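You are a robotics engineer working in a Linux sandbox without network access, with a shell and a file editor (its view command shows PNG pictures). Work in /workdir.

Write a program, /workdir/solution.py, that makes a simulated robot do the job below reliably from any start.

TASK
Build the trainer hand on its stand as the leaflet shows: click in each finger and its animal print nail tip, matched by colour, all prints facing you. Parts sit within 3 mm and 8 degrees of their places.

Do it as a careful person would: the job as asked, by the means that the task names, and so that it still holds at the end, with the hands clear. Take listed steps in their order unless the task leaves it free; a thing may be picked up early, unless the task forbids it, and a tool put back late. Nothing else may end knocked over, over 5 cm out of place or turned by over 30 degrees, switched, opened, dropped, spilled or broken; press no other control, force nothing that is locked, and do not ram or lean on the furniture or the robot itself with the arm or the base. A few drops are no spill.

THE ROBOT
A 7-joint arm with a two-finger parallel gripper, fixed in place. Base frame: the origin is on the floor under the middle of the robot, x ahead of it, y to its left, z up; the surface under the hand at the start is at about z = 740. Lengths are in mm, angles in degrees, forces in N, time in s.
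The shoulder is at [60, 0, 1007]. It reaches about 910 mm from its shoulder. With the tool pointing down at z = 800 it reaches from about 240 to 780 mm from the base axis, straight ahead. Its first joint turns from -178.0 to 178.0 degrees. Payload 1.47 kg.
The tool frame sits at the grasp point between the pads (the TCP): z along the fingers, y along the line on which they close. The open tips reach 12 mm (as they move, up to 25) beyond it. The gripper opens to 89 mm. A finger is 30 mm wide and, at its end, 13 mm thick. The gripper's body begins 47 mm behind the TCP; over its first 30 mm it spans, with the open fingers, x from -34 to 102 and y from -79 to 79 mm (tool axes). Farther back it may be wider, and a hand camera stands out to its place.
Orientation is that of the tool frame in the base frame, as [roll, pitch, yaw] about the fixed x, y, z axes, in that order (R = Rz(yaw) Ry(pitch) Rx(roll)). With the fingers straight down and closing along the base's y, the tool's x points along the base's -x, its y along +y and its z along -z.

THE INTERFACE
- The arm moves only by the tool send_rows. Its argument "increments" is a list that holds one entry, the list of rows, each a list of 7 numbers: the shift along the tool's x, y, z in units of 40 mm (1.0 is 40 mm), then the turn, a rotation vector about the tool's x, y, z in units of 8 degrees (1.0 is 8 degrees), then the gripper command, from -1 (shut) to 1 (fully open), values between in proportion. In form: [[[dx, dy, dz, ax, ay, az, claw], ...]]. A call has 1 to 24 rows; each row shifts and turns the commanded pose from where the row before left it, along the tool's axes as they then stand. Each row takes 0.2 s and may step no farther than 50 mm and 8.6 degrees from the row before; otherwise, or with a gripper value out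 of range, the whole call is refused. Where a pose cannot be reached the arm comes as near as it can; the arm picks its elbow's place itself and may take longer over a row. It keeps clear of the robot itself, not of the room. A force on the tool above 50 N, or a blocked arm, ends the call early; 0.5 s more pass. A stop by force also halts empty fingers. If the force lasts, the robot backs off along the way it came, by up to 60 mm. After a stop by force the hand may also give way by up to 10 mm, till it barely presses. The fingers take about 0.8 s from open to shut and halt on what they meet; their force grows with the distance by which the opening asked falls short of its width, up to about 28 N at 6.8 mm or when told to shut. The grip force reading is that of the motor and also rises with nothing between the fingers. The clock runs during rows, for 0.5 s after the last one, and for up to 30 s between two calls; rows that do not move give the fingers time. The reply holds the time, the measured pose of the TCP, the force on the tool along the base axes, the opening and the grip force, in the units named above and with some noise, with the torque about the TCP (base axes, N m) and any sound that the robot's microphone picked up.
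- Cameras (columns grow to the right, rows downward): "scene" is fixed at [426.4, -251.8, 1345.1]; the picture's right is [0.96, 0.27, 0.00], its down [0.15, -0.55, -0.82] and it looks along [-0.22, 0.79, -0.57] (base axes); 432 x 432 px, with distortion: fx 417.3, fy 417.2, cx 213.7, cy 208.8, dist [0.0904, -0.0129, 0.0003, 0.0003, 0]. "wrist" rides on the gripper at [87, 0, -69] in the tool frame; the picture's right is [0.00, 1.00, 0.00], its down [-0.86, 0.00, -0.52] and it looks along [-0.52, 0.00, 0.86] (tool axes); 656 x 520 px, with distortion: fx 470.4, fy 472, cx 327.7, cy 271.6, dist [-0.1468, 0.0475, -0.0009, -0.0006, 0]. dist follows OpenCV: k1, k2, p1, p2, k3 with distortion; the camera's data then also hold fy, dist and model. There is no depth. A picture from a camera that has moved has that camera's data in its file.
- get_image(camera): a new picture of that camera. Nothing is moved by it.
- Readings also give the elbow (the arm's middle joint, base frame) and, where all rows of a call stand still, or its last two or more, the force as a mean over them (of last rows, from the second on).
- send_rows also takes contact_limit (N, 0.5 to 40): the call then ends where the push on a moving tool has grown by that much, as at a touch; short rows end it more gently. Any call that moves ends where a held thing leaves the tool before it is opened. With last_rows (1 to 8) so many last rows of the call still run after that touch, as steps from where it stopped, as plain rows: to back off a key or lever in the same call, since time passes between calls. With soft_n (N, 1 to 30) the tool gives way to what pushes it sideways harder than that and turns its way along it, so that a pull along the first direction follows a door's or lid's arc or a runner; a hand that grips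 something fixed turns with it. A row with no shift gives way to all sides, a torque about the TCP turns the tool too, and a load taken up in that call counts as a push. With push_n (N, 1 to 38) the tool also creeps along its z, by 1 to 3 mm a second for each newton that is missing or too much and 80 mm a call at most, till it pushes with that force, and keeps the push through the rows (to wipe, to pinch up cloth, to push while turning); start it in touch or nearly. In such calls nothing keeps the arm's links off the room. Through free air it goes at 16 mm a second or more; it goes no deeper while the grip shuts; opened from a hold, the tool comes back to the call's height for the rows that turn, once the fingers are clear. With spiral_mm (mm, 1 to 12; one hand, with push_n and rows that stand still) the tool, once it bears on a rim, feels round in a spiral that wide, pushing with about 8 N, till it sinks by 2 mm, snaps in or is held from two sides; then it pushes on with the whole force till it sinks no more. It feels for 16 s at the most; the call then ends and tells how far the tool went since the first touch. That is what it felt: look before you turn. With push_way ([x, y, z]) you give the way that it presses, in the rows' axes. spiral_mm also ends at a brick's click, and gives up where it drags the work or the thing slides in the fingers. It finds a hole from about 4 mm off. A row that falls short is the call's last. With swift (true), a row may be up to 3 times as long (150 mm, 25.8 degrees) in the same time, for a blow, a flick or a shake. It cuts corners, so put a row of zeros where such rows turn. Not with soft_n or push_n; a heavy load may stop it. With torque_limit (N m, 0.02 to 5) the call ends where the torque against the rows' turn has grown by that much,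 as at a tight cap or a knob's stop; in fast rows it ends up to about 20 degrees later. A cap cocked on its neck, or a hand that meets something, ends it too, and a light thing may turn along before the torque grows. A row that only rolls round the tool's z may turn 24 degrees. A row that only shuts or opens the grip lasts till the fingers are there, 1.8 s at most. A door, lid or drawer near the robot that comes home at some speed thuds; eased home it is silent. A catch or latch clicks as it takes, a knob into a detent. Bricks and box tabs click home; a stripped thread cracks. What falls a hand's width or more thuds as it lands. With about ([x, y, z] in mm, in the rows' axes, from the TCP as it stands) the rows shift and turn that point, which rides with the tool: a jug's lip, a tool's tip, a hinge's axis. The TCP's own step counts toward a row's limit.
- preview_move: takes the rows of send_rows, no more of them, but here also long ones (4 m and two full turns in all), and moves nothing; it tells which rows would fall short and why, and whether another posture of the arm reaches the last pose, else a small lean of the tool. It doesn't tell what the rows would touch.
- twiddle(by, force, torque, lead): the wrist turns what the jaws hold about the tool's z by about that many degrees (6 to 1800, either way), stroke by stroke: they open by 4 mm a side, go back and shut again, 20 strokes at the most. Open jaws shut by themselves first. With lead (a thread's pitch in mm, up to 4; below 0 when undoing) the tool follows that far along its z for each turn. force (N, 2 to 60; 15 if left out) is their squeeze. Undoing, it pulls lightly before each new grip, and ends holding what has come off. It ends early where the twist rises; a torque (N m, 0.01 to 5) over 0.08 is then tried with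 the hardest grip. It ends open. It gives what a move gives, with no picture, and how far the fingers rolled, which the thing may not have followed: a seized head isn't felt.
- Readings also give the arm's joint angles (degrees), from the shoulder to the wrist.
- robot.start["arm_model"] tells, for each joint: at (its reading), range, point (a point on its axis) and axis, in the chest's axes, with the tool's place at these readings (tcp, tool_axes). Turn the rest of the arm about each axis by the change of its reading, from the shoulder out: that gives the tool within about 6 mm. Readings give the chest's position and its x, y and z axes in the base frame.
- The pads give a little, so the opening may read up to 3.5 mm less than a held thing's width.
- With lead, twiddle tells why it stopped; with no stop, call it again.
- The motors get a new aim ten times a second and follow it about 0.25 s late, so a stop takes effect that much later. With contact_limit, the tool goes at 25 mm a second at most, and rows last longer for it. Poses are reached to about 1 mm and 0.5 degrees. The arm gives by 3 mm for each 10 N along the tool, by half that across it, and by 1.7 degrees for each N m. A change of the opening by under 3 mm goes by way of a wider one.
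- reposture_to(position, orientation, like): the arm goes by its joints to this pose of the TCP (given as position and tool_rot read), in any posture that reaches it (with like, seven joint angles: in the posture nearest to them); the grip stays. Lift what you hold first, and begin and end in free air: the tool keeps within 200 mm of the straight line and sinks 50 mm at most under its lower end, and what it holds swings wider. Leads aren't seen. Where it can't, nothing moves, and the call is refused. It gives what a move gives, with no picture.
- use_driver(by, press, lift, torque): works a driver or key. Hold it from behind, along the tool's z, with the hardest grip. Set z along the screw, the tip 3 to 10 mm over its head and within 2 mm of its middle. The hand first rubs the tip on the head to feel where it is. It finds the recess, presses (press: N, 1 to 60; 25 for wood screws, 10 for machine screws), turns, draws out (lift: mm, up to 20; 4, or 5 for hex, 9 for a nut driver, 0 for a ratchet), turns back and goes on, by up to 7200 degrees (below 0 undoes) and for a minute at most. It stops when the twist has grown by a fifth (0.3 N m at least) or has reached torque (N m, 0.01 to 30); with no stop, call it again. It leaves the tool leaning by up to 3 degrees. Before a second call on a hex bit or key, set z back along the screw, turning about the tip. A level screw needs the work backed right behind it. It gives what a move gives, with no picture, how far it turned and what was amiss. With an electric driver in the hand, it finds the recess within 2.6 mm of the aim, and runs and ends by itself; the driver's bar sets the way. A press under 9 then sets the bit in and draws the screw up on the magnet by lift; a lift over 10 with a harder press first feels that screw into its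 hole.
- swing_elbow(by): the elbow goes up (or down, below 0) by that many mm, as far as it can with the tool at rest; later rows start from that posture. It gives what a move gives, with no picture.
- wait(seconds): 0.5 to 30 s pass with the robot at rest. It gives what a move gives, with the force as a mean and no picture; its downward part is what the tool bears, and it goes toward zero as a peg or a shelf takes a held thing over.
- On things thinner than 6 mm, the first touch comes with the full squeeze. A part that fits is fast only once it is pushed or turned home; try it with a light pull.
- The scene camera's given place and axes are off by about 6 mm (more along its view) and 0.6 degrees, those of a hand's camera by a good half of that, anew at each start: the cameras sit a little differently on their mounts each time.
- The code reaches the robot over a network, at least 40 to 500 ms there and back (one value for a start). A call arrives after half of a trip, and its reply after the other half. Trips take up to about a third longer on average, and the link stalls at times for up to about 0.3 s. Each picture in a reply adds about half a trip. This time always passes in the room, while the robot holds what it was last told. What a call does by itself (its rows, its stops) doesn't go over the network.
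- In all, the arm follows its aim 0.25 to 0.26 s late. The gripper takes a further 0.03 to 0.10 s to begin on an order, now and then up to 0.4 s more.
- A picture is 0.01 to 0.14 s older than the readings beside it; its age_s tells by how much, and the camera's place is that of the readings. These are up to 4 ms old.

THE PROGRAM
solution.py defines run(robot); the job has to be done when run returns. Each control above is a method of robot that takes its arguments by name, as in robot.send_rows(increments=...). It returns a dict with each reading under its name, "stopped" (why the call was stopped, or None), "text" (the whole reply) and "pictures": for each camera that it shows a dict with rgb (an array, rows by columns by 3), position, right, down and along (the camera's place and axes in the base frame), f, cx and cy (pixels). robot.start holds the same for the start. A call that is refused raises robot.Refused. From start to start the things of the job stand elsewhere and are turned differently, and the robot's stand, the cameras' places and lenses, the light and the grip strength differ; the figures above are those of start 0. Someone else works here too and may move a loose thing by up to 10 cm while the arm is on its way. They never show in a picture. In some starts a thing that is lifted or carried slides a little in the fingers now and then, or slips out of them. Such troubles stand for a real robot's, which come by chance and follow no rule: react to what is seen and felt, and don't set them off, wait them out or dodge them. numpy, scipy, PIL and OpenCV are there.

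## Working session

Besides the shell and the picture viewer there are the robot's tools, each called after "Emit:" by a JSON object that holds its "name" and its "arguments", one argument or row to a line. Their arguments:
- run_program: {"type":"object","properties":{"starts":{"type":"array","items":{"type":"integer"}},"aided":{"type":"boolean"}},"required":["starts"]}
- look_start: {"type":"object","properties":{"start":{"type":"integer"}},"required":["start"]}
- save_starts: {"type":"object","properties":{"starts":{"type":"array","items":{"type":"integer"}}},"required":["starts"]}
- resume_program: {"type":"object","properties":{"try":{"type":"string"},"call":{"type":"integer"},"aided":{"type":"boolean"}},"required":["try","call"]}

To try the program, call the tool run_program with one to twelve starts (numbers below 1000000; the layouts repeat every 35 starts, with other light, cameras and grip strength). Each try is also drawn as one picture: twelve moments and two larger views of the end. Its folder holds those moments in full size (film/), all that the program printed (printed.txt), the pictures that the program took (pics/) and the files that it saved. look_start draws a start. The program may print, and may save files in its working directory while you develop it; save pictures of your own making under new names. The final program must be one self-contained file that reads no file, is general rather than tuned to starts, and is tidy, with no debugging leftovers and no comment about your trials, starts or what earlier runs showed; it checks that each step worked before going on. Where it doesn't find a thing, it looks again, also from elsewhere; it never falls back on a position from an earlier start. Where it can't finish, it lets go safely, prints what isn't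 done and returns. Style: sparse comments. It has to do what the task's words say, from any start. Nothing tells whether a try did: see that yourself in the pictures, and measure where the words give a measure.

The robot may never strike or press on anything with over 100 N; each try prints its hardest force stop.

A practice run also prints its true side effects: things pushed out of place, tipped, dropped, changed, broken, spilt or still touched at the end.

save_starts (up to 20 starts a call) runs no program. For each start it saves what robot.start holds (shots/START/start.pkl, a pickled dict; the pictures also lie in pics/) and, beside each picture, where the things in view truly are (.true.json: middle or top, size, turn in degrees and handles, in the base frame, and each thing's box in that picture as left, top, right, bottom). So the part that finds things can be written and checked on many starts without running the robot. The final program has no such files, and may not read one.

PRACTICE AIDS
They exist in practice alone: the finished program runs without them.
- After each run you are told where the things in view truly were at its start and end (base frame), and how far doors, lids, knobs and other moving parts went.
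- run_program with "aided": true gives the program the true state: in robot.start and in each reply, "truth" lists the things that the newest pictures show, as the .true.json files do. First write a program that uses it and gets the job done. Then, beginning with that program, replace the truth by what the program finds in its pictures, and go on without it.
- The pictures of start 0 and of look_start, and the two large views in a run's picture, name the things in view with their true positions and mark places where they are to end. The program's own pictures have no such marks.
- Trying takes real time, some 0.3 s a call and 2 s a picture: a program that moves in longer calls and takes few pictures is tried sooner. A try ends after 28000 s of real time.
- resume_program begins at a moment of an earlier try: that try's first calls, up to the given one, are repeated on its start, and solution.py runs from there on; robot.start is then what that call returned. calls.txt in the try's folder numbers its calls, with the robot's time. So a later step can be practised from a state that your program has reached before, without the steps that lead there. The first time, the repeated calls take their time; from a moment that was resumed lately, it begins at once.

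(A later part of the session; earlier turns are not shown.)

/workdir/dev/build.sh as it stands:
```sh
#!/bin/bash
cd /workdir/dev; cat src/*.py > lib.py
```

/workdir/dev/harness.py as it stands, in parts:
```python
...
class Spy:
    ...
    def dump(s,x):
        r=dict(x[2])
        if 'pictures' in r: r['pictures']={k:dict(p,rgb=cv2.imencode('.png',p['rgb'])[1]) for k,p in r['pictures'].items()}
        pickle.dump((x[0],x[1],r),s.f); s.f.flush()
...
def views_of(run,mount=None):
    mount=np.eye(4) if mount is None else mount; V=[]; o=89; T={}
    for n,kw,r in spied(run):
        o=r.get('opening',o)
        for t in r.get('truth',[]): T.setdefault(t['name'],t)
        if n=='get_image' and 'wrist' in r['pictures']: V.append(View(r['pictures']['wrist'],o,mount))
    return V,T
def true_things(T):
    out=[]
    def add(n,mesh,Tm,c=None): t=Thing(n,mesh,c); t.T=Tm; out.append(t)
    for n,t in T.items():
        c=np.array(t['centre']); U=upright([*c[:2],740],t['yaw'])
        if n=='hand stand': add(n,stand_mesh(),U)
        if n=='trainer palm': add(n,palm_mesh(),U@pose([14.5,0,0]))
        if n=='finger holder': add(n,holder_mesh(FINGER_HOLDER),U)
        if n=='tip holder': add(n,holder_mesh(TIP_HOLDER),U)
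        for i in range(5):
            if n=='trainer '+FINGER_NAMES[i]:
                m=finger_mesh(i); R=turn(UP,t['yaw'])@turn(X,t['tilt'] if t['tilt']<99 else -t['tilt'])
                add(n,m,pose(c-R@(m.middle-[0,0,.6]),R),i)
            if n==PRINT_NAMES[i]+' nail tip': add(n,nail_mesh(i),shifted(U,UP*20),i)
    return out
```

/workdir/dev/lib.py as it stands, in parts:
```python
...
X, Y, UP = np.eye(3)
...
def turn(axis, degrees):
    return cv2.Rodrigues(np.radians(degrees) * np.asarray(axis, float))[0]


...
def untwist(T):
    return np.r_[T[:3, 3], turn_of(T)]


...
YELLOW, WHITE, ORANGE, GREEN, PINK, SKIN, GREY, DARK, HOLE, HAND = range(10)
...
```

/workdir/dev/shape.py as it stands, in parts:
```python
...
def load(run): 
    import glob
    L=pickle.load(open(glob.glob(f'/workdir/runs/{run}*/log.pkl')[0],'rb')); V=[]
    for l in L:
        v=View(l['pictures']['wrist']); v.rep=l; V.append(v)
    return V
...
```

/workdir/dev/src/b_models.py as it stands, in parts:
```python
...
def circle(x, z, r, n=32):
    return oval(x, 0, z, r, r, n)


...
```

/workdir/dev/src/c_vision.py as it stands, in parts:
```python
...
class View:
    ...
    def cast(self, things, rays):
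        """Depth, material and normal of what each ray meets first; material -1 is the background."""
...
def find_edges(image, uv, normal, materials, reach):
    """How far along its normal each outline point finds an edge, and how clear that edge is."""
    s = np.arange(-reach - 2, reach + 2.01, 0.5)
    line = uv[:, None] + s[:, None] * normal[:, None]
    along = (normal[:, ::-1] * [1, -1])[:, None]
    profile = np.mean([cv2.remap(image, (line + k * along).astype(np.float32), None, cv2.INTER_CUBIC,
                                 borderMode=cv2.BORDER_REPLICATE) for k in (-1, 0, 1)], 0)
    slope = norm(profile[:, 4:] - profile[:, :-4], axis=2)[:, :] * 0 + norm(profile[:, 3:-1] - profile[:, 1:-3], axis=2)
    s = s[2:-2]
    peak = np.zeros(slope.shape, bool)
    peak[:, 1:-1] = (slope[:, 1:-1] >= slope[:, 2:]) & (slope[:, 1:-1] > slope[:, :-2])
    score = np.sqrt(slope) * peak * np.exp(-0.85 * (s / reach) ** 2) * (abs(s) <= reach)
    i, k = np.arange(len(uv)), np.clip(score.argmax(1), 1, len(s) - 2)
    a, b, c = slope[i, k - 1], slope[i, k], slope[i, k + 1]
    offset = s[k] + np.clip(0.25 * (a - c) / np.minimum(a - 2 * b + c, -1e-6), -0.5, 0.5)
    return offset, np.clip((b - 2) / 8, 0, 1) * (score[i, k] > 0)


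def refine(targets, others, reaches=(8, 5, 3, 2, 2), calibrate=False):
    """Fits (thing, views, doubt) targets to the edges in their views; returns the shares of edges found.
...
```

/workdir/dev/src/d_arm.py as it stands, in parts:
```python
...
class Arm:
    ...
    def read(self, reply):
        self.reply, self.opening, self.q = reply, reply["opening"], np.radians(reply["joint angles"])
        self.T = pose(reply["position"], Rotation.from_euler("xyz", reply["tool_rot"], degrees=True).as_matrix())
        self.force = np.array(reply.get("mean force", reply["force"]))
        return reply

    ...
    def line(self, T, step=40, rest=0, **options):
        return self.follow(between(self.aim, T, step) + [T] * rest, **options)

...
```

Emit:
{"name": "run_program", "arguments": {
  "starts": [35,36,37,38,41,42,47,51,55,61,65,66],
  "aided": true
}}

```text
start 35: the program ran to its end; ended at 17 s after 12 calls; force stops 0; side effects: none; picture: runs/014_start35/film.png
truly, at the start (base frame, mm): hand stand middle [167.0, 460.0, 761.0], turned 116.0 degrees; trainer palm middle [74.0, 641.0, 802.0], turned 92.0 degrees; trainer thumb middle [270.0, 367.0, 750.0], turned 159.0 degrees; leopard nail tip middle [373.0, 235.0, 771.0], turned -69.0 degrees; trainer index finger middle [423.0, 571.0, 750.0], turned -68.0 degrees; zebra nail tip middle [334.0, 333.0, 771.0], turned -69.0 degrees; trainer middle finger middle [257.0, 645.0, 789.0], turned -45.0 degrees; tiger nail tip middle [385.0, 202.0, 771.0], turned -69.0 degrees; trainer ring finger middle [351.0, 551.0, 786.0], turned -45.0 degrees; snake nail tip middle [360.0, 268.0, 771.0], turned -69.0 degrees; trainer little finger middle [242.0, 559.0, 749.0], turned -121.0 degrees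; cheetah nail tip middle [347.0, 300.0, 771.0], turned -69.0 degrees; tip holder middle [360.0, 268.0, 750.0], turned -69.0 degrees; purple stacking jar middle [578.0, 168.0, 756.0], turned 135.0 degrees; tower lid middle [642.0, 246.0, 747.0], turned 135.0 degrees; yellow stacking jar middle [727.0, 204.0, 756.0], turned 135.0 degrees
truly, at the end (base frame, mm): hand stand middle [167.0, 460.0, 761.0], turned 116.0 degrees; trainer palm middle [74.0, 641.0, 802.0], turned 92.0 degrees; trainer thumb middle [270.0, 367.0, 750.0], turned 159.0 degrees; trainer index finger middle [423.0, 571.0, 750.0], turned -68.0 degrees; zebra nail tip middle [334.0, 333.0, 771.0], turned -69.0 degrees; trainer middle finger middle [257.0, 645.0, 789.0], turned -45.0 degrees; trainer ring finger middle [351.0, 551.0, 786.0], turned -45.0 degrees; trainer little finger middle [242.0, 559.0, 749.0], turned -121.0 degrees; cheetah nail tip middle [347.0, 300.0, 771.0], turned -69.0 degrees; tip holder middle [360.0, 268.0, 750.0], turned -69.0 degrees; finger holder middle [289.0, 614.0, 750.0], turned -45.0 degrees

start 36: the program ran to its end; ended at 14 s after 12 calls; force stops 0; side effects: none; picture: runs/014_start36/film.png
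truly, at the start (base frame, mm): hand stand middle [246.0, 430.0, 761.0], turned -45.0 degrees; trainer palm middle [105.0, 552.0, 802.0], turned -65.0 degrees; trainer thumb middle [138.0, 389.0, 750.0], turned 142.0 degrees; leopard nail tip middle [425.0, 227.0, 771.0], turned -85.0 degrees; trainer index finger middle [337.0, 477.0, 750.0], turned -53.0 degrees; zebra nail tip middle [416.0, 332.0, 771.0], turned -85.0 degrees; trainer middle finger middle [299.0, 643.0, 789.0], turned -45.0 degrees; tiger nail tip middle [428.0, 192.0, 771.0], turned -85.0 degrees; trainer ring finger middle [393.0, 549.0, 786.0], turned -45.0 degrees; snake nail tip middle [422.0, 262.0, 771.0], turned -85.0 degrees; trainer little finger middle [294.0, 509.0, 749.0], turned 48.0 degrees; cheetah nail tip middle [419.0, 297.0, 771.0], turned -85.0 degrees; purple stacking jar middle [614.0, 133.0, 756.0], turned 135.0 degrees; tip holder middle [422.0, 262.0, 750.0], turned -85.0 degrees; tower lid middle [677.0, 211.0, 747.0], turned 135.0 degrees; marble foot middle [727.0, 34.0, 751.0], turned -45.0 degrees
truly, at the end (base frame, mm): hand stand middle [246.0, 430.0, 761.0], turned -45.0 degrees; trainer palm middle [105.0, 552.0, 802.0], turned -65.0 degrees; trainer thumb middle [138.0, 389.0, 750.0], turned 142.0 degrees; leopard nail tip middle [425.0, 227.0, 771.0], turned -85.0 degrees; trainer index finger middle [337.0, 477.0, 750.0], turned -53.0 degrees; zebra nail tip middle [416.0, 332.0, 771.0], turned -85.0 degrees; trainer middle finger middle [299.0, 643.0, 789.0], turned -45.0 degrees; tiger nail tip middle [428.0, 192.0, 771.0], turned -85.0 degrees; trainer ring finger middle [393.0, 549.0, 786.0], turned -45.0 degrees; snake nail tip middle [422.0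, 262.0, 771.0], turned -85.0 degrees; trainer little finger middle [294.0, 509.0, 749.0], turned 48.0 degrees; cheetah nail tip middle [419.0, 297.0, 771.0], turned -85.0 degrees; finger holder middle [330.0, 612.0, 750.0], turned -45.0 degrees; tip holder middle [422.0, 262.0, 750.0], turned -85.0 degrees

start 37: the program ran to its end; ended at 12 s after 12 calls; force stops 0; side effects: none; picture: runs/014_start37/film.png
truly, at the start (base frame, mm): hand stand middle [279.0, 500.0, 761.0], turned -132.0 degrees; trainer palm middle [221.0, 689.0, 802.0], turned -83.0 degrees; trainer thumb middle [511.0, 513.0, 750.0], turned -124.0 degrees; leopard nail tip middle [483.0, 338.0, 771.0], turned -46.0 degrees; trainer index finger middle [352.0, 593.0, 750.0], turned -39.0 degrees; zebra nail tip middle [409.0, 414.0, 771.0], turned -46.0 degrees; trainer middle finger middle [363.0, 681.0, 789.0], turned -45.0 degrees; tiger nail tip middle [507.0, 312.0, 771.0], turned -46.0 degrees; trainer ring finger middle [457.0, 586.0, 786.0], turned -45.0 degrees; snake nail tip middle [458.0, 363.0, 771.0], turned -46.0 degrees; trainer little finger middle [480.0, 695.0, 749.0], turned 122.0 degrees; cheetah nail tip middle [434.0, 389.0, 771.0], turned -46.0 degrees
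truly, at the end (base frame, mm): hand stand middle [279.0, 500.0, 761.0], turned -132.0 degrees; trainer palm middle [221.0, 689.0, 802.0], turned -83.0 degrees; trainer thumb middle [511.0, 513.0, 750.0], turned -124.0 degrees; leopard nail tip middle [483.0, 338.0, 771.0], turned -46.0 degrees; trainer index finger middle [352.0, 593.0, 750.0], turned -39.0 degrees; zebra nail tip middle [409.0, 414.0, 771.0], turned -46.0 degrees; trainer middle finger middle [363.0, 681.0, 789.0], turned -45.0 degrees; tiger nail tip middle [507.0, 312.0, 771.0], turned -46.0 degrees; trainer ring finger middle [457.0, 586.0, 786.0], turned -45.0 degrees; snake nail tip middle [458.0, 363.0, 771.0], turned -46.0 degrees; trainer little finger middle [480.0, 695.0, 749.0], turned 122.0 degrees; cheetah nail tip middle [434.0, 389.0, 771.0], turned -46.0 degrees; tip holder middle [458.0, 363.0, 750.0], turned -46.0 degrees

start 38: the program ran to its end; ended at 18 s after 12 calls; force stops 0; side effects: none; picture: runs/014_start38/film.png
truly, at the start (base frame, mm): hand stand middle [332.0, 391.0, 761.0], turned -121.0 degrees; trainer palm middle [232.0, 564.0, 802.0], turned -54.0 degrees; trainer thumb middle [563.0, 357.0, 750.0], turned 66.0 degrees; leopard nail tip middle [467.0, 161.0, 771.0], turned -34.0 degrees; trainer index finger middle [533.0, 493.0, 750.0], turned -45.0 degrees; zebra nail tip middle [380.0, 220.0, 771.0], turned -34.0 degrees; trainer middle finger middle [363.0, 539.0, 789.0], turned -45.0 degrees; tiger nail tip middle [497.0, 141.0, 771.0], turned -34.0 degrees; trainer ring finger middle [457.0, 445.0, 786.0], turned -45.0 degrees; snake nail tip middle [438.0, 181.0, 771.0], turned -34.0 degrees; trainer little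 finger middle [452.0, 577.0, 749.0], turned -86.0 degrees; cheetah nail tip middle [409.0, 201.0, 771.0], turned -34.0 degrees; tip holder middle [439.0, 181.0, 750.0], turned -34.0 degrees; purple stacking jar middle [684.0, 62.0, 756.0], turned 135.0 degrees
truly, at the end (base frame, mm): hand stand middle [332.0, 391.0, 761.0], turned -121.0 degrees; trainer palm middle [232.0, 564.0, 802.0], turned -54.0 degrees; trainer thumb middle [563.0, 357.0, 750.0], turned 66.0 degrees; leopard nail tip middle [467.0, 161.0, 771.0], turned -34.0 degrees; trainer index finger middle [533.0, 493.0, 750.0], turned -45.0 degrees; zebra nail tip middle [380.0, 220.0, 771.0], turned -34.0 degrees; trainer middle finger middle [363.0, 539.0, 789.0], turned -45.0 degrees; tiger nail tip middle [497.0, 141.0, 771.0], turned -34.0 degrees; trainer ring finger middle [457.0, 445.0, 786.0], turned -45.0 degrees; snake nail tip middle [438.0, 181.0, 771.0], turned -34.0 degrees; trainer little finger middle [452.0, 577.0, 749.0], turned -86.0 degrees; cheetah nail tip middle [409.0, 201.0, 771.0], turned -34.0 degrees; finger holder middle [395.0, 508.0, 750.0], turned -45.0 degrees

start 41: the program ran to its end; ended at 14 s after 12 calls; force stops 0; side effects: none; picture: runs/014_start41/film.png
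truly, at the start (base frame, mm): hand stand middle [249.0, 513.0, 761.0], turned 126.0 degrees; trainer palm middle [131.0, 650.0, 802.0], turned 116.0 degrees; trainer thumb middle [319.0, 575.0, 753.0], turned 103.0 degrees; leopard nail tip middle [407.0, 290.0, 771.0], turned -67.0 degrees; trainer index finger middle [390.0, 660.0, 750.0], turned -153.0 degrees; zebra nail tip middle [366.0, 387.0, 771.0], turned -67.0 degrees; trainer middle finger middle [292.0, 681.0, 789.0], turned -45.0 degrees; tiger nail tip middle [421.0, 258.0, 771.0], turned -67.0 degrees; trainer ring finger middle [387.0, 586.0, 786.0], turned -45.0 degrees; snake nail tip middle [393.0, 323.0, 771.0], turned -67.0 degrees; trainer little finger middle [327.0, 646.0, 778.0], turned -45.0 degrees; cheetah nail tip middle [379.0, 355.0, 771.0], turned -67.0 degrees; tip holder middle [393.0, 323.0, 750.0], turned -67.0 degrees; purple stacking jar middle [614.0, 204.0, 756.0], turned 135.0 degrees; tower lid middle [677.0, 281.0, 747.0], turned 135.0 degrees; finger holder middle [324.0, 649.0, 750.0], turned -45.0 degrees
truly, at the end (base frame, mm): hand stand middle [249.0, 513.0, 761.0], turned 126.0 degrees; trainer palm middle [131.0, 650.0, 802.0], turned 116.0 degrees; trainer thumb middle [319.0, 575.0, 753.0], turned 103.0 degrees; leopard nail tip middle [407.0, 290.0, 771.0], turned -67.0 degrees; trainer index finger middle [390.0, 660.0, 750.0], turned -153.0 degrees; zebra nail tip middle [366.0, 387.0, 771.0], turned -67.0 degrees; trainer middle finger middle [292.0, 681.0, 789.0], turned -45.0 degrees; tiger nail tip middle [421.0, 258.0, 771.0], turned -67.0 degrees; trainer ring finger middle [387.0, 586.0, 786.0], turned -45.0 degrees; snake nail tip middle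 [393.0, 323.0, 771.0], turned -67.0 degrees; trainer little finger middle [327.0, 646.0, 778.0], turned -45.0 degrees; cheetah nail tip middle [379.0, 355.0, 771.0], turned -67.0 degrees; tip holder middle [393.0, 323.0, 750.0], turned -67.0 degrees; finger holder middle [324.0, 649.0, 750.0], turned -45.0 degrees

start 42: the program ran to its end; ended at 13 s after 12 calls; force stops 0; side effects: none; picture: runs/014_start42/film.png
truly, at the start (base frame, mm): hand stand middle [358.0, 376.0, 761.0], turned 24.0 degrees; trainer palm middle [143.0, 541.0, 802.0], turned 91.0 degrees; trainer thumb middle [262.0, 571.0, 750.0], turned -169.0 degrees; leopard nail tip middle [529.0, 202.0, 771.0], turned -14.0 degrees; trainer index finger middle [522.0, 467.0, 750.0], turned -139.0 degrees; zebra nail tip middle [427.0, 228.0, 771.0], turned -14.0 degrees; trainer middle finger middle [363.0, 539.0, 789.0], turned -45.0 degrees; tiger nail tip middle [563.0, 193.0, 771.0], turned -14.0 degrees; trainer ring finger middle [457.0, 445.0, 786.0], turned -45.0 degrees; snake nail tip middle [495.0, 210.0, 771.0], turned -14.0 degrees; trainer little finger middle [378.0, 650.0, 749.0], turned 135.0 degrees; cheetah nail tip middle [461.0, 219.0, 771.0], turned -14.0 degrees; tip holder middle [495.0, 211.0, 750.0], turned -14.0 degrees; finger holder middle [395.0, 508.0, 750.0], turned -45.0 degrees
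truly, at the end (base frame, mm): hand stand middle [358.0, 376.0, 761.0], turned 24.0 degrees; trainer palm middle [143.0, 541.0, 802.0], turned 91.0 degrees; trainer thumb middle [262.0, 571.0, 750.0], turned -169.0 degrees; leopard nail tip middle [529.0, 202.0, 771.0], turned -14.0 degrees; trainer index finger middle [522.0, 467.0, 750.0], turned -139.0 degrees; zebra nail tip middle [427.0, 228.0, 771.0], turned -14.0 degrees; trainer middle finger middle [363.0, 539.0, 789.0], turned -45.0 degrees; tiger nail tip middle [563.0, 193.0, 771.0], turned -14.0 degrees; trainer ring finger middle [457.0, 445.0, 786.0], turned -45.0 degrees; snake nail tip middle [495.0, 210.0, 771.0], turned -14.0 degrees; trainer little finger middle [378.0, 650.0, 749.0], turned 135.0 degrees; cheetah nail tip middle [461.0, 219.0, 771.0], turned -14.0 degrees; finger holder middle [395.0, 508.0, 750.0], turned -45.0 degrees

start 47: the program ran to its end; ended at 15 s after 12 calls; force stops 0; side effects: none; picture: runs/014_start47/film.png
truly, at the start (base frame, mm): hand stand middle [259.0, 314.0, 761.0], turned 117.0 degrees; trainer palm middle [154.0, 624.0, 802.0], turned -103.0 degrees; trainer thumb middle [188.0, 447.0, 749.0], turned -40.0 degrees; leopard nail tip middle [535.0, 248.0, 771.0], turned -35.0 degrees; trainer index finger middle [442.0, 498.0, 750.0], turned -178.0 degrees; zebra nail tip middle [448.0, 308.0, 771.0], turned -35.0 degrees; trainer middle finger middle [328.0, 504.0, 789.0], turned -45.0 degrees; tiger nail tip middle [564.0, 227.0, 771.0], turned -35.0 degrees; trainer ring finger middle [422.0, 410.0, 786.0], turned -45.0 degrees; snake nail tip middle [506.0, 268.0, 771.0], turned -35.0 degrees; trainer little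 finger middle [386.0, 364.0, 749.0], turned -140.0 degrees; cheetah nail tip middle [477.0, 288.0, 771.0], turned -35.0 degrees; finger holder middle [359.0, 472.0, 750.0], turned -45.0 degrees
truly, at the end (base frame, mm): hand stand middle [259.0, 314.0, 761.0], turned 117.0 degrees; trainer palm middle [154.0, 624.0, 802.0], turned -103.0 degrees; trainer thumb middle [188.0, 447.0, 749.0], turned -40.0 degrees; leopard nail tip middle [535.0, 248.0, 771.0], turned -35.0 degrees; trainer index finger middle [442.0, 498.0, 750.0], turned -178.0 degrees; zebra nail tip middle [448.0, 308.0, 771.0], turned -35.0 degrees; trainer middle finger middle [328.0, 504.0, 789.0], turned -45.0 degrees; tiger nail tip middle [564.0, 227.0, 771.0], turned -35.0 degrees; trainer ring finger middle [422.0, 410.0, 786.0], turned -45.0 degrees; snake nail tip middle [506.0, 268.0, 771.0], turned -35.0 degrees; trainer little finger middle [386.0, 364.0, 749.0], turned -140.0 degrees; cheetah nail tip middle [477.0, 288.0, 771.0], turned -35.0 degrees; finger holder middle [359.0, 472.0, 750.0], turned -45.0 degrees

start 51: the program ran to its end; ended at 14 s after 12 calls; force stops 0; side effects: none; picture: runs/014_start51/film.png
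truly, at the start (base frame, mm): hand stand middle [317.0, 491.0, 761.0], turned -41.0 degrees; trainer palm middle [440.0, 312.0, 802.0], turned 13.0 degrees; trainer thumb middle [414.0, 554.0, 750.0], turned -161.0 degrees; leopard nail tip middle [592.0, 307.0, 771.0], turned -46.0 degrees; trainer index finger middle [306.0, 662.0, 750.0], turned 65.0 degrees; zebra nail tip middle [519.0, 383.0, 771.0], turned -46.0 degrees; trainer middle finger middle [399.0, 645.0, 789.0], turned -45.0 degrees; tiger nail tip middle [616.0, 282.0, 771.0], turned -46.0 degrees; trainer ring finger middle [493.0, 551.0, 786.0], turned -45.0 degrees; snake nail tip middle [567.0, 333.0, 771.0], turned -46.0 degrees; trainer little finger middle [364.0, 589.0, 749.0], turned -4.0 degrees; cheetah nail tip middle [543.0, 358.0, 771.0], turned -46.0 degrees; tip holder middle [568.0, 333.0, 750.0], turned -46.0 degrees; finger holder middle [430.0, 614.0, 750.0], turned -45.0 degrees
truly, at the end (base frame, mm): hand stand middle [317.0, 491.0, 761.0], turned -41.0 degrees; trainer palm middle [440.0, 312.0, 802.0], turned 13.0 degrees; trainer thumb middle [414.0, 554.0, 750.0], turned -161.0 degrees; leopard nail tip middle [592.0, 307.0, 771.0], turned -46.0 degrees; trainer index finger middle [306.0, 662.0, 750.0], turned 65.0 degrees; zebra nail tip middle [519.0, 383.0, 771.0], turned -46.0 degrees; trainer middle finger middle [399.0, 645.0, 789.0], turned -45.0 degrees; tiger nail tip middle [616.0, 282.0, 771.0], turned -46.0 degrees; trainer ring finger middle [493.0, 551.0, 786.0], turned -45.0 degrees; snake nail tip middle [567.0, 333.0, 771.0], turned -46.0 degrees; trainer little finger middle [364.0, 589.0, 749.0], turned -4.0 degrees; cheetah nail tip middle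 [543.0, 358.0, 771.0], turned -46.0 degrees

start 55: the program ran to its end; ended at 15 s after 12 calls; force stops 0; side effects: none; picture: runs/014_start55/film.png
truly, at the start (base frame, mm): hand stand middle [377.0, 373.0, 761.0], turned -40.0 degrees; trainer palm middle [289.0, 312.0, 802.0], turned 131.0 degrees; trainer thumb middle [567.0, 378.0, 750.0], turned -125.0 degrees; leopard nail tip middle [509.0, 160.0, 771.0], turned -51.0 degrees; trainer index finger middle [545.0, 532.0, 750.0], turned -170.0 degrees; zebra nail tip middle [442.0, 242.0, 771.0], turned -51.0 degrees; trainer middle finger middle [434.0, 539.0, 789.0], turned -45.0 degrees; tiger nail tip middle [531.0, 133.0, 771.0], turned -51.0 degrees; trainer ring finger middle [528.0, 445.0, 786.0], turned -45.0 degrees; snake nail tip middle [487.0, 188.0, 771.0], turned -51.0 degrees; trainer little finger middle [427.0, 448.0, 748.0], turned 28.0 degrees; cheetah nail tip middle [464.0, 215.0, 771.0], turned -51.0 degrees; tip holder middle [487.0, 188.0, 750.0], turned -51.0 degrees
truly, at the end (base frame, mm): hand stand middle [377.0, 373.0, 761.0], turned -40.0 degrees; trainer palm middle [289.0, 312.0, 802.0], turned 131.0 degrees; trainer thumb middle [567.0, 378.0, 750.0], turned -125.0 degrees; leopard nail tip middle [509.0, 160.0, 771.0], turned -51.0 degrees; trainer index finger middle [545.0, 532.0, 750.0], turned -170.0 degrees; zebra nail tip middle [442.0, 242.0, 771.0], turned -51.0 degrees; trainer middle finger middle [434.0, 539.0, 789.0], turned -45.0 degrees; tiger nail tip middle [531.0, 133.0, 771.0], turned -51.0 degrees; trainer ring finger middle [528.0, 445.0, 786.0], turned -45.0 degrees; snake nail tip middle [487.0, 188.0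, 771.0], turned -51.0 degrees; trainer little finger middle [427.0, 448.0, 748.0], turned 28.0 degrees; cheetah nail tip middle [464.0, 215.0, 771.0], turned -51.0 degrees; finger holder middle [465.0, 508.0, 750.0], turned -45.0 degrees

start 61: the program ran to its end; ended at 16 s after 12 calls; force stops 0; side effects: none; picture: runs/014_start61/film.png
truly, at the start (base frame, mm): hand stand middle [186.0, 395.0, 761.0], turned -42.0 degrees; trainer palm middle [76.0, 488.0, 802.0], turned -93.0 degrees; trainer thumb middle [381.0, 536.0, 750.0], turned -64.0 degrees; leopard nail tip middle [370.0, 390.0, 771.0], turned -47.0 degrees; trainer index finger middle [211.0, 513.0, 750.0], turned -136.0 degrees; zebra nail tip middle [297.0, 466.0, 771.0], turned -47.0 degrees; trainer middle finger middle [164.0, 662.0, 789.0], turned -47.0 degrees; tiger nail tip middle [394.0, 364.0, 771.0], turned -47.0 degrees; trainer ring finger middle [256.0, 565.0, 786.0], turned -47.0 degrees; snake nail tip middle [346.0, 415.0, 771.0], turned -47.0 degrees; trainer little finger middle [344.0, 608.0, 749.0], turned 74.0 degrees; cheetah nail tip middle [321.0, 441.0, 771.0], turned -47.0 degrees; tip holder middle [346.0, 415.0, 750.0], turned -47.0 degrees; finger holder middle [195.0, 630.0, 750.0], turned -47.0 degrees; purple stacking jar middle [543.0, 133.0, 756.0], turned 135.0 degrees
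truly, at the end (base frame, mm): hand stand middle [186.0, 395.0, 761.0], turned -42.0 degrees; trainer palm middle [76.0, 488.0, 802.0], turned -93.0 degrees; trainer thumb middle [381.0, 536.0, 750.0], turned -64.0 degrees; leopard nail tip middle [370.0, 390.0, 771.0], turned -47.0 degrees; trainer index finger middle [211.0, 513.0, 750.0], turned -136.0 degrees; zebra nail tip middle [297.0, 466.0, 771.0], turned -47.0 degrees; trainer middle finger middle [164.0, 662.0, 789.0], turned -47.0 degrees; tiger nail tip middle [394.0, 364.0, 771.0], turned -47.0 degrees; trainer ring finger middle [256.0, 565.0, 786.0], turned -47.0 degrees; snake nail tip middle [346.0, 415.0, 771.0], turned -47.0 degrees; trainer little finger middle [344.0, 608.0, 749.0], turned 74.0 degrees; cheetah nail tip middle [321.0, 441.0, 771.0], turned -47.0 degrees; tip holder middle [346.0, 415.0, 750.0], turned -47.0 degrees; finger holder middle [195.0, 630.0, 750.0], turned -47.0 degrees

start 65: the program ran to its end; ended at 16 s after 12 calls; force stops 0; side effects: none; picture: runs/014_start65/film.png
truly, at the start (base frame, mm): hand stand middle [147.0, 392.0, 761.0], turned -55.0 degrees; trainer palm middle [150.0, 723.0, 802.0], turned -74.0 degrees; trainer thumb middle [122.0, 541.0, 749.0], turned 111.0 degrees; leopard nail tip middle [349.0, 240.0, 771.0], turned -49.0 degrees; trainer index finger middle [286.0, 445.0, 750.0], turned -8.0 degrees; zebra nail tip middle [280.0, 320.0, 771.0], turned -49.0 degrees; trainer middle finger middle [302.0, 621.0, 789.0], turned -61.0 degrees; tiger nail tip middle [372.0, 214.0, 771.0], turned -49.0 degrees; trainer ring finger middle [367.0, 505.0, 786.0], turned -61.0 degrees; snake nail tip middle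 [326.0, 267.0, 771.0], turned -49.0 degrees; trainer little finger middle [227.0, 525.0, 749.0], turned -13.0 degrees; cheetah nail tip middle [303.0, 294.0, 771.0], turned -49.0 degrees; finger holder middle [324.0, 583.0, 750.0], turned -61.0 degrees; tip holder middle [326.0, 267.0, 750.0], turned -49.0 degrees; trainer hand leaflet middle [433.0, 775.0, 873.0], turned -48.0 degrees
truly, at the end (base frame, mm): hand stand middle [147.0, 392.0, 761.0], turned -55.0 degrees; trainer palm middle [150.0, 723.0, 802.0], turned -74.0 degrees; trainer thumb middle [122.0, 541.0, 749.0], turned 111.0 degrees; leopard nail tip middle [349.0, 240.0, 771.0], turned -49.0 degrees; trainer index finger middle [286.0, 445.0, 750.0], turned -8.0 degrees; zebra nail tip middle [280.0, 320.0, 771.0], turned -49.0 degrees; trainer middle finger middle [302.0, 621.0, 789.0], turned -61.0 degrees; tiger nail tip middle [372.0, 214.0, 771.0], turned -49.0 degrees; trainer ring finger middle [367.0, 505.0, 786.0], turned -61.0 degrees; snake nail tip middle [326.0, 267.0, 771.0], turned -49.0 degrees; trainer little finger middle [227.0, 525.0, 749.0], turned -13.0 degrees; cheetah nail tip middle [303.0, 294.0, 771.0], turned -49.0 degrees; tip holder middle [326.0, 267.0, 750.0], turned -49.0 degrees; finger holder middle [324.0, 583.0, 750.0], turned -61.0 degrees

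start 66: the program ran to its end; ended at 17 s after 12 calls; force stops 0; side effects: none; picture: runs/014_start66/film.png
truly, at the start (base frame, mm): hand stand middle [120.0, 399.0, 761.0], turned -176.0 degrees; trainer palm middle [149.0, 600.0, 802.0], turned 58.0 degrees; trainer thumb middle [210.0, 495.0, 750.0], turned 52.0 degrees; leopard nail tip middle [295.0, 193.0, 771.0], turned -48.0 degrees; trainer index finger middle [391.0, 551.0, 750.0], turned -122.0 degrees; zebra nail tip middle [224.0, 271.0, 771.0], turned -48.0 degrees; trainer middle finger middle [312.0, 584.0, 789.0], turned -54.0 degrees; tiger nail tip middle [319.0, 167.0, 771.0], turned -48.0 degrees; trainer ring finger middle [390.0, 477.0, 786.0], turned -54.0 degrees; snake nail tip middle [271.0, 219.0, 771.0], turned -48.0 degrees; trainer little finger middle [292.0, 390.0, 749.0], turned 39.0 degrees; cheetah nail tip middle [248.0, 245.0, 771.0], turned -48.0 degrees; tip holder middle [272.0, 219.0, 750.0], turned -48.0 degrees; finger holder middle [338.0, 548.0, 750.0], turned -54.0 degrees
truly, at the end (base frame, mm): hand stand middle [120.0, 399.0, 761.0], turned -176.0 degrees; trainer palm middle [149.0, 600.0, 802.0], turned 58.0 degrees; trainer thumb middle [210.0, 495.0, 750.0], turned 52.0 degrees; leopard nail tip middle [295.0, 193.0, 771.0], turned -48.0 degrees; trainer index finger middle [391.0, 551.0, 750.0], turned -122.0 degrees; zebra nail tip middle [224.0, 271.0, 771.0], turned -48.0 degrees; trainer middle finger middle [312.0, 584.0, 789.0], turned -54.0 degrees; tiger nail tip middle [319.0, 167.0, 771.0], turned -48.0 degrees; trainer ring finger middle [390.0, 477.0, 786.0], turned -54.0 degrees; snake nail tip middle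 [271.0, 219.0, 771.0], turned -48.0 degrees; trainer little finger middle [292.0, 390.0, 749.0], turned 39.0 degrees; cheetah nail tip middle [248.0, 245.0, 771.0], turned -48.0 degrees; finger holder middle [338.0, 548.0, 750.0], turned -54.0 degrees; tip holder middle [272.0, 219.0, 750.0], turned -48.0 degrees
```

```bash
cd /workdir/dev; sed -i "s/if t\['tilt'\]<99 else -t\['tilt'\])/)/" harness.py; grep -n "tilt'\])" harness.py | head; cat > /tmp/m1.py <<'E'
from harness import *
rows=[]
for s in (35,41,51,65,66):
    V,T=views_of('014_start%d'%s)
    rows.append(np.hstack([cv2.resize(v.rgb[::-1,::-1],None,fx=.6,fy=.6,interpolation=cv2.INTER_AREA) for v in V]))
cv2.imwrite('/tmp/a.png',np.vstack(rows)[...,::-1])
E
/tmp/py /tmp/m1.py
```

```text
(no output)
```

View /tmp/a.png

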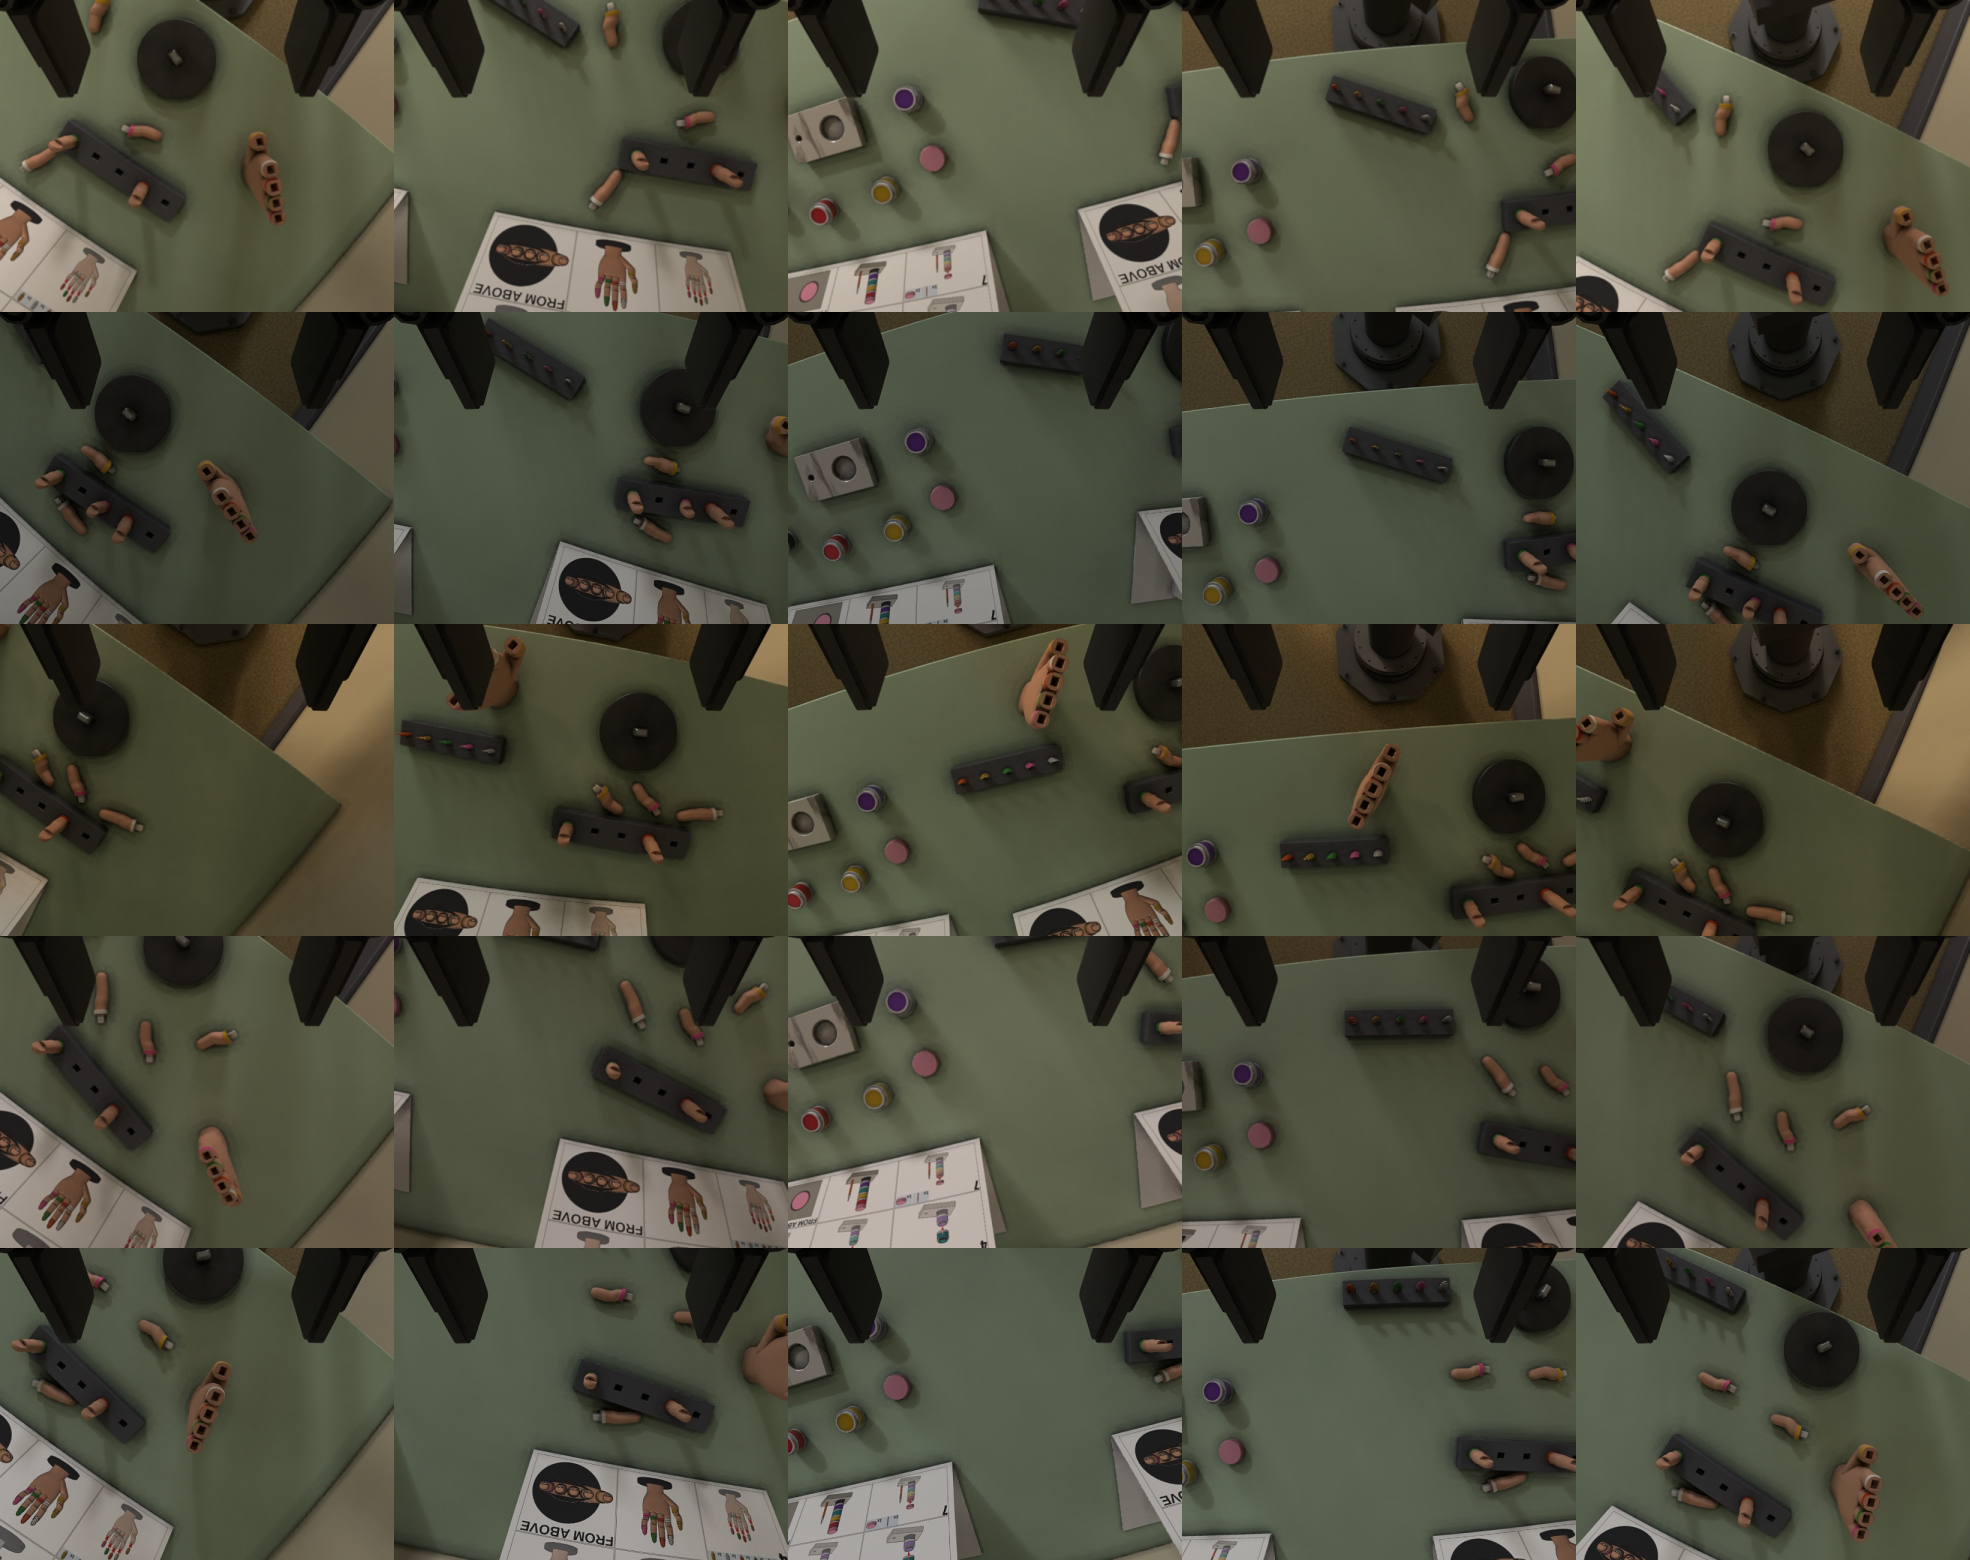

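```bash
cd /workdir/dev; python3 - <<'E'
import re
s=open('harness.py').read()
s=re.sub(r"R=turn\(UP,t\['yaw'\]\)@turn\(X,.*\n","R=turn(UP,t['yaw'])@turn(X,t['tilt'])\n",s)
open('harness.py','w').write(s)
s=open('src/c_vision.py').read()
s=s.replace("norm(profile[:, 4:] - profile[:, :-4], axis=2)[:, :] * 0 + ","")
open('src/c_vision.py','w').write(s)
E
./build.sh; cat > /tmp/c1.py <<'E'
from harness import *
import glob,os
runs=[os.path.basename(p) for p in sorted(glob.glob('/workdir/runs/01[34]_*'))]
out={}
for run in runs:
    V,T=views_of(run+'/../'+run); V=V[:5 if run[2]=='4' else 3]; things=true_things(T)
    tg=[(t,V,np.array([1,1,.5,.2,.2,1.]) if t.T[2,2]>.99 else np.array([2,2,1,6,6,6.])) for t in things if 'nail' not in t.name]
    sh=refine(tg,things,calibrate=True)
    print(run,untwist(V[0].mount),np.array(sh))
    S=[]
    for vi,v in enumerate(V):
        ys,xs=np.mgrid[0:520:2,0:656:2]; uv=np.c_[xs.ravel(),ys.ravel()].astype(float)
        K=np.array([[v.f[0],0,v.centre[0]],[0,v.f[1],v.centre[1]],[0,0,1]]); rays=cv2.undistortPoints(uv[:,None],K,v.dist)[:,0]
        m=np.concatenate([v.cast(things,r)[1] for r in np.array_split(rays,40)]).reshape(xs.shape)
        S.append(m.astype(np.int8))
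    out[run]=(untwist(V[0].mount),{t.name:t.T for t in things},S)
pickle.dump(out,open('/workdir/dev/labels.pkl','wb'))
E
time /tmp/py /tmp/c1.py
```

```text
013_start11 [ 1.29 -0.31  2.02 -0.02  0.2  -0.37] [0.88 0.93 0.89 0.97 0.97 0.95 0.94 0.86 0.93]
013_start13 [-0.06  0.7  -3.52  0.31  0.34 -0.21] [0.03 0.27 0.19 0.85 0.54 0.62 0.78 0.51 0.66]
013_start15 [-2.4  -3.8   2.6  -0.28 -0.05 -0.39] [0.87 0.95 0.86 0.89 0.89 0.91 0.88 0.76 0.64]
013_start17 [-1.19 -0.12  7.46 -0.28  0.13 -0.16] [0.89 0.85 0.9  0.92 0.94 0.77 0.92 0.17 0.67]
013_start24 [ 2.39  0.44 -4.72 -0.36 -0.15  0.21] [0.79 0.9  0.94 0.82 0.95 0.87 0.91 0.66 0.83]
013_start32 [ 0.85 -3.06 -2.22 -0.07  0.11  0.17] [0.91 0.89 0.91 0.86 0.88 0.88 0.84 0.75 0.96]
013_start4 [ 0.65 -1.22 -0.57 -0.29  0.68 -0.43] [0.79 0.49 0.98 0.92 0.92 0.87 0.89 0.72 0.75]
013_start5 [ 0.67 -2.7   5.37 -0.31  0.38  0.28] [0.8  0.85 0.   0.85 0.94 0.91 0.93 0.71 0.65]
014_start35 [-3.55 -0.95 -5.02 -0.09 -0.17  0.06] [0.81 0.32 0.91 0.96 0.85 0.83 0.75 0.66 0.51]
014_start36 [ 0.72  0.34  2.52  0.42  0.04 -0.08] [0.84 0.84 0.96 0.96 0.93 0.92 0.96 0.94 0.82]
014_start37 [-0.58 -3.14 -1.83 -0.32 -0.31 -0.15] [0.85 0.82 0.86 0.89 0.83 0.83 0.73 0.5  0.53]
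014_start38 [-0.37  0.15 -0.53 -0.01 -0.07  0.05] [0.83 0.89 0.93 0.91 0.92 0.9  0.96 0.8  0.65]
014_start41 [ 1.42 -0.52 -7.63  0.18 -0.35  0.19] [0.9  0.54 0.33 0.91 0.92 0.9  0.87 0.95 0.71]
014_start42 [ 0.45 -3.47  2.85 -0.56 -0.49 -0.25] [0.8  0.86 0.91 0.89 0.91 0.9  0.89 0.95 0.66]
014_start47 [ 0.66 -1.68 -2.95  0.07  0.1   0.25] [0.82 0.92 0.89 0.92 0.94 0.95 0.94 0.87 0.95]
014_start51 [ 0.41 -5.4  -3.71 -0.12  0.11 -0.18] [0.88 0.9  0.96 0.9  0.88 0.91 0.98 0.47 0.26]
014_start55 [ 2.07 -1.41  6.4  -0.35  0.07 -0.48] [0.72 0.81 0.91 0.85 0.88 0.8  0.82 0.82 0.78]
014_start61 [ 2.45  1.55 -2.79 -0.22 -0.55 -0.09] [0.78 0.88 0.96 0.93 0.94 0.94 0.93 0.82 0.65]
014_start65 [-0.99 -4.53 -4.01 -0.08 -0.18 -0.14] [0.83 0.51 0.93 0.78 0.85 0.91 0.51 0.4  0.77]
014_start66 [-2.17 -1.96 -2.22 -0.33  0.11  0.08] [0.87 0.91 0.94 0.96 0.95 0.97 0.96 0.95 0.87]
real	0m41.419s
user	0m51.697s
sys	0m0.456s
```

```bash
cd /workdir/dev; cat > /tmp/c2.py <<'E'
from harness import *
L=pickle.load(open('/workdir/dev/labels.pkl','rb'))
def feats(rgb):
    l=np.log(cv2.GaussianBlur(rgb.astype(np.float32),(0,0),0.8)+3)
    return np.dstack([l[...,0]-l[...,1],l[...,2]-l[...,1],l[...,1]])
rng=np.random.default_rng(0); D={k:[] for k in range(-1,10)}
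for run,(m,Ts,S) in L.items():
    if run in('013_start13',): continue
    V,T=views_of(run+'/../'+run); meds=[]
    for v,s in zip(V,S):
        F=feats(v.rgb)[::2,::2]
        bg=F[s==-1]; H,xe,ye=np.histogram2d(bg[:,0],bg[:,1],(60,60),((-.6,.6),(-.9,.3)))
        H=cv2.GaussianBlur(H,(0,0),1.5); H[xe[:-1]>0.1]=0; i,j=np.unravel_index(H.argmax(),H.shape)
        tb=bg[(abs(bg[:,0]-xe[i])<.08)&(abs(bg[:,1]-ye[j])<.12)]; med=np.median(tb,0); meds.append(med)
        F=F-med
        for k in D:
            mk=(s==k).astype(np.uint8)
            if k in(-1,SKIN,DARK,HAND): mk=cv2.erode(mk,np.ones((3,3)))
            x=F[mk>0]
            if len(x): D[k].append(x[rng.permutation(len(x))[:(600 if k<0 else 60)]])
    print(run,np.array(meds).ravel())
D={k:np.vstack(v) for k,v in D.items()}; pickle.dump(D,open('/tmp/D.pkl','wb'))
col={-1:(90,120,90),0:(255,220,0),1:(255,255,255),2:(255,90,0),3:(0,255,0),4:(255,0,200),5:(230,170,140),6:(0,200,255),7:(90,90,255),8:(150,0,0),9:(120,120,120)}
im=np.zeros((800,1600,3),np.uint8)
for g in np.arange(-1,1.6,.5):
    for o in(0,800): cv2.line(im,(int(o+(g+1)*300),0),(int(o+(g+1)*300),800),(50,50,50))
for g in np.arange(-1.5,1.1,.5): cv2.line(im,(0,int(300-g*300)),(800,int(300-g*300)),(50,50,50)); cv2.line(im,(800,int(300-g*200)),(1600,int(300-g*200)),(50,50,50))
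for k in (-1,5,7,6,0,1,2,3,4):
    for a,b,l in D[k][rng.permutation(len(D[k]))[:(30000 if k<0 else 1500)]]:
        cv2.circle(im,(int((a+1)*300),int(300-b*300)),0 if k<0 else 1,col[k],-1); cv2.circle(im,(int(800+(a+1)*300),int(300-l*200)),0 if k<0 else 1,col[k],-1)
cv2.imwrite('/tmp/a.png',im[...,::-1])
E
/tmp/py /tmp/c2.py
```

```text
013_start11 [-0.1  -0.25  4.45 -0.11 -0.22  4.43 -0.12 -0.21  4.53]
013_start15 [-0.1  -0.25  4.4  -0.12 -0.22  4.46 -0.12 -0.21  4.58]
013_start17 [-0.01 -0.32  4.24 -0.03 -0.28  4.31 -0.03 -0.27  4.32]
013_start24 [-0.08 -0.26  4.4  -0.09 -0.25  4.38 -0.1  -0.22  4.59]
013_start32 [-0.23 -0.16  4.49 -0.24 -0.15  4.53 -0.25 -0.13  4.55]
013_start4 [-0.08 -0.23  4.5  -0.09 -0.2   4.53 -0.09 -0.19  4.7 ]
013_start5 [-0.05 -0.33  4.25 -0.06 -0.32  4.31 -0.07 -0.27  4.53]
014_start35 [-0.02 -0.31  4.52 -0.04 -0.27  4.54 -0.04 -0.26  4.65 -0.04 -0.26  4.55 -0.03 -0.28  4.6 ]
014_start36 [-0.17 -0.26  4.3  -0.18 -0.19  4.6  -0.18 -0.19  4.64 -0.18 -0.18  4.67 -0.17 -0.21  4.48]
014_start37 [-0.08 -0.27  4.49 -0.09 -0.24  4.53 -0.09 -0.23  4.71 -0.09 -0.23  4.55 -0.08 -0.25  4.51]
014_start38 [-0.11 -0.23  4.3  -0.11 -0.2   4.43 -0.12 -0.18  4.61 -0.12 -0.18  4.47 -0.11 -0.23  4.3 ]
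014_start41 [-0.08 -0.26  4.24 -0.09 -0.23  4.38 -0.09 -0.22  4.39 -0.09 -0.23  4.43 -0.08 -0.24  4.38]
014_start42 [-0.05 -0.26  4.52 -0.06 -0.24  4.57 -0.06 -0.22  4.58 -0.06 -0.22  4.54 -0.05 -0.26  4.5 ]
014_start47 [-0.09 -0.29  4.3  -0.1  -0.27  4.43 -0.11 -0.25  4.48 -0.1  -0.24  4.5  -0.09 -0.28  4.39]
014_start51 [-0.01 -0.39  4.27 -0.02 -0.37  4.28 -0.06 -0.29  4.49 -0.04 -0.33  4.35 -0.01 -0.39  4.3 ]
014_start55 [-0.03 -0.33  4.41 -0.03 -0.32  4.47 -0.05 -0.25  4.58 -0.04 -0.27  4.61 -0.03 -0.32  4.43]
014_start61 [-0.03 -0.3   4.34 -0.06 -0.22  4.53 -0.07 -0.21  4.62 -0.06 -0.21  4.68 -0.05 -0.24  4.47]
014_start65 [-0.02 -0.27  4.44 -0.03 -0.26  4.38 -0.04 -0.24  4.59 -0.04 -0.25  4.38 -0.03 -0.27  4.38]
014_start66 [-0.07 -0.25  4.44 -0.08 -0.2   4.5  -0.09 -0.2   4.56 -0.08 -0.2   4.58 -0.07 -0.22  4.5 ]
```

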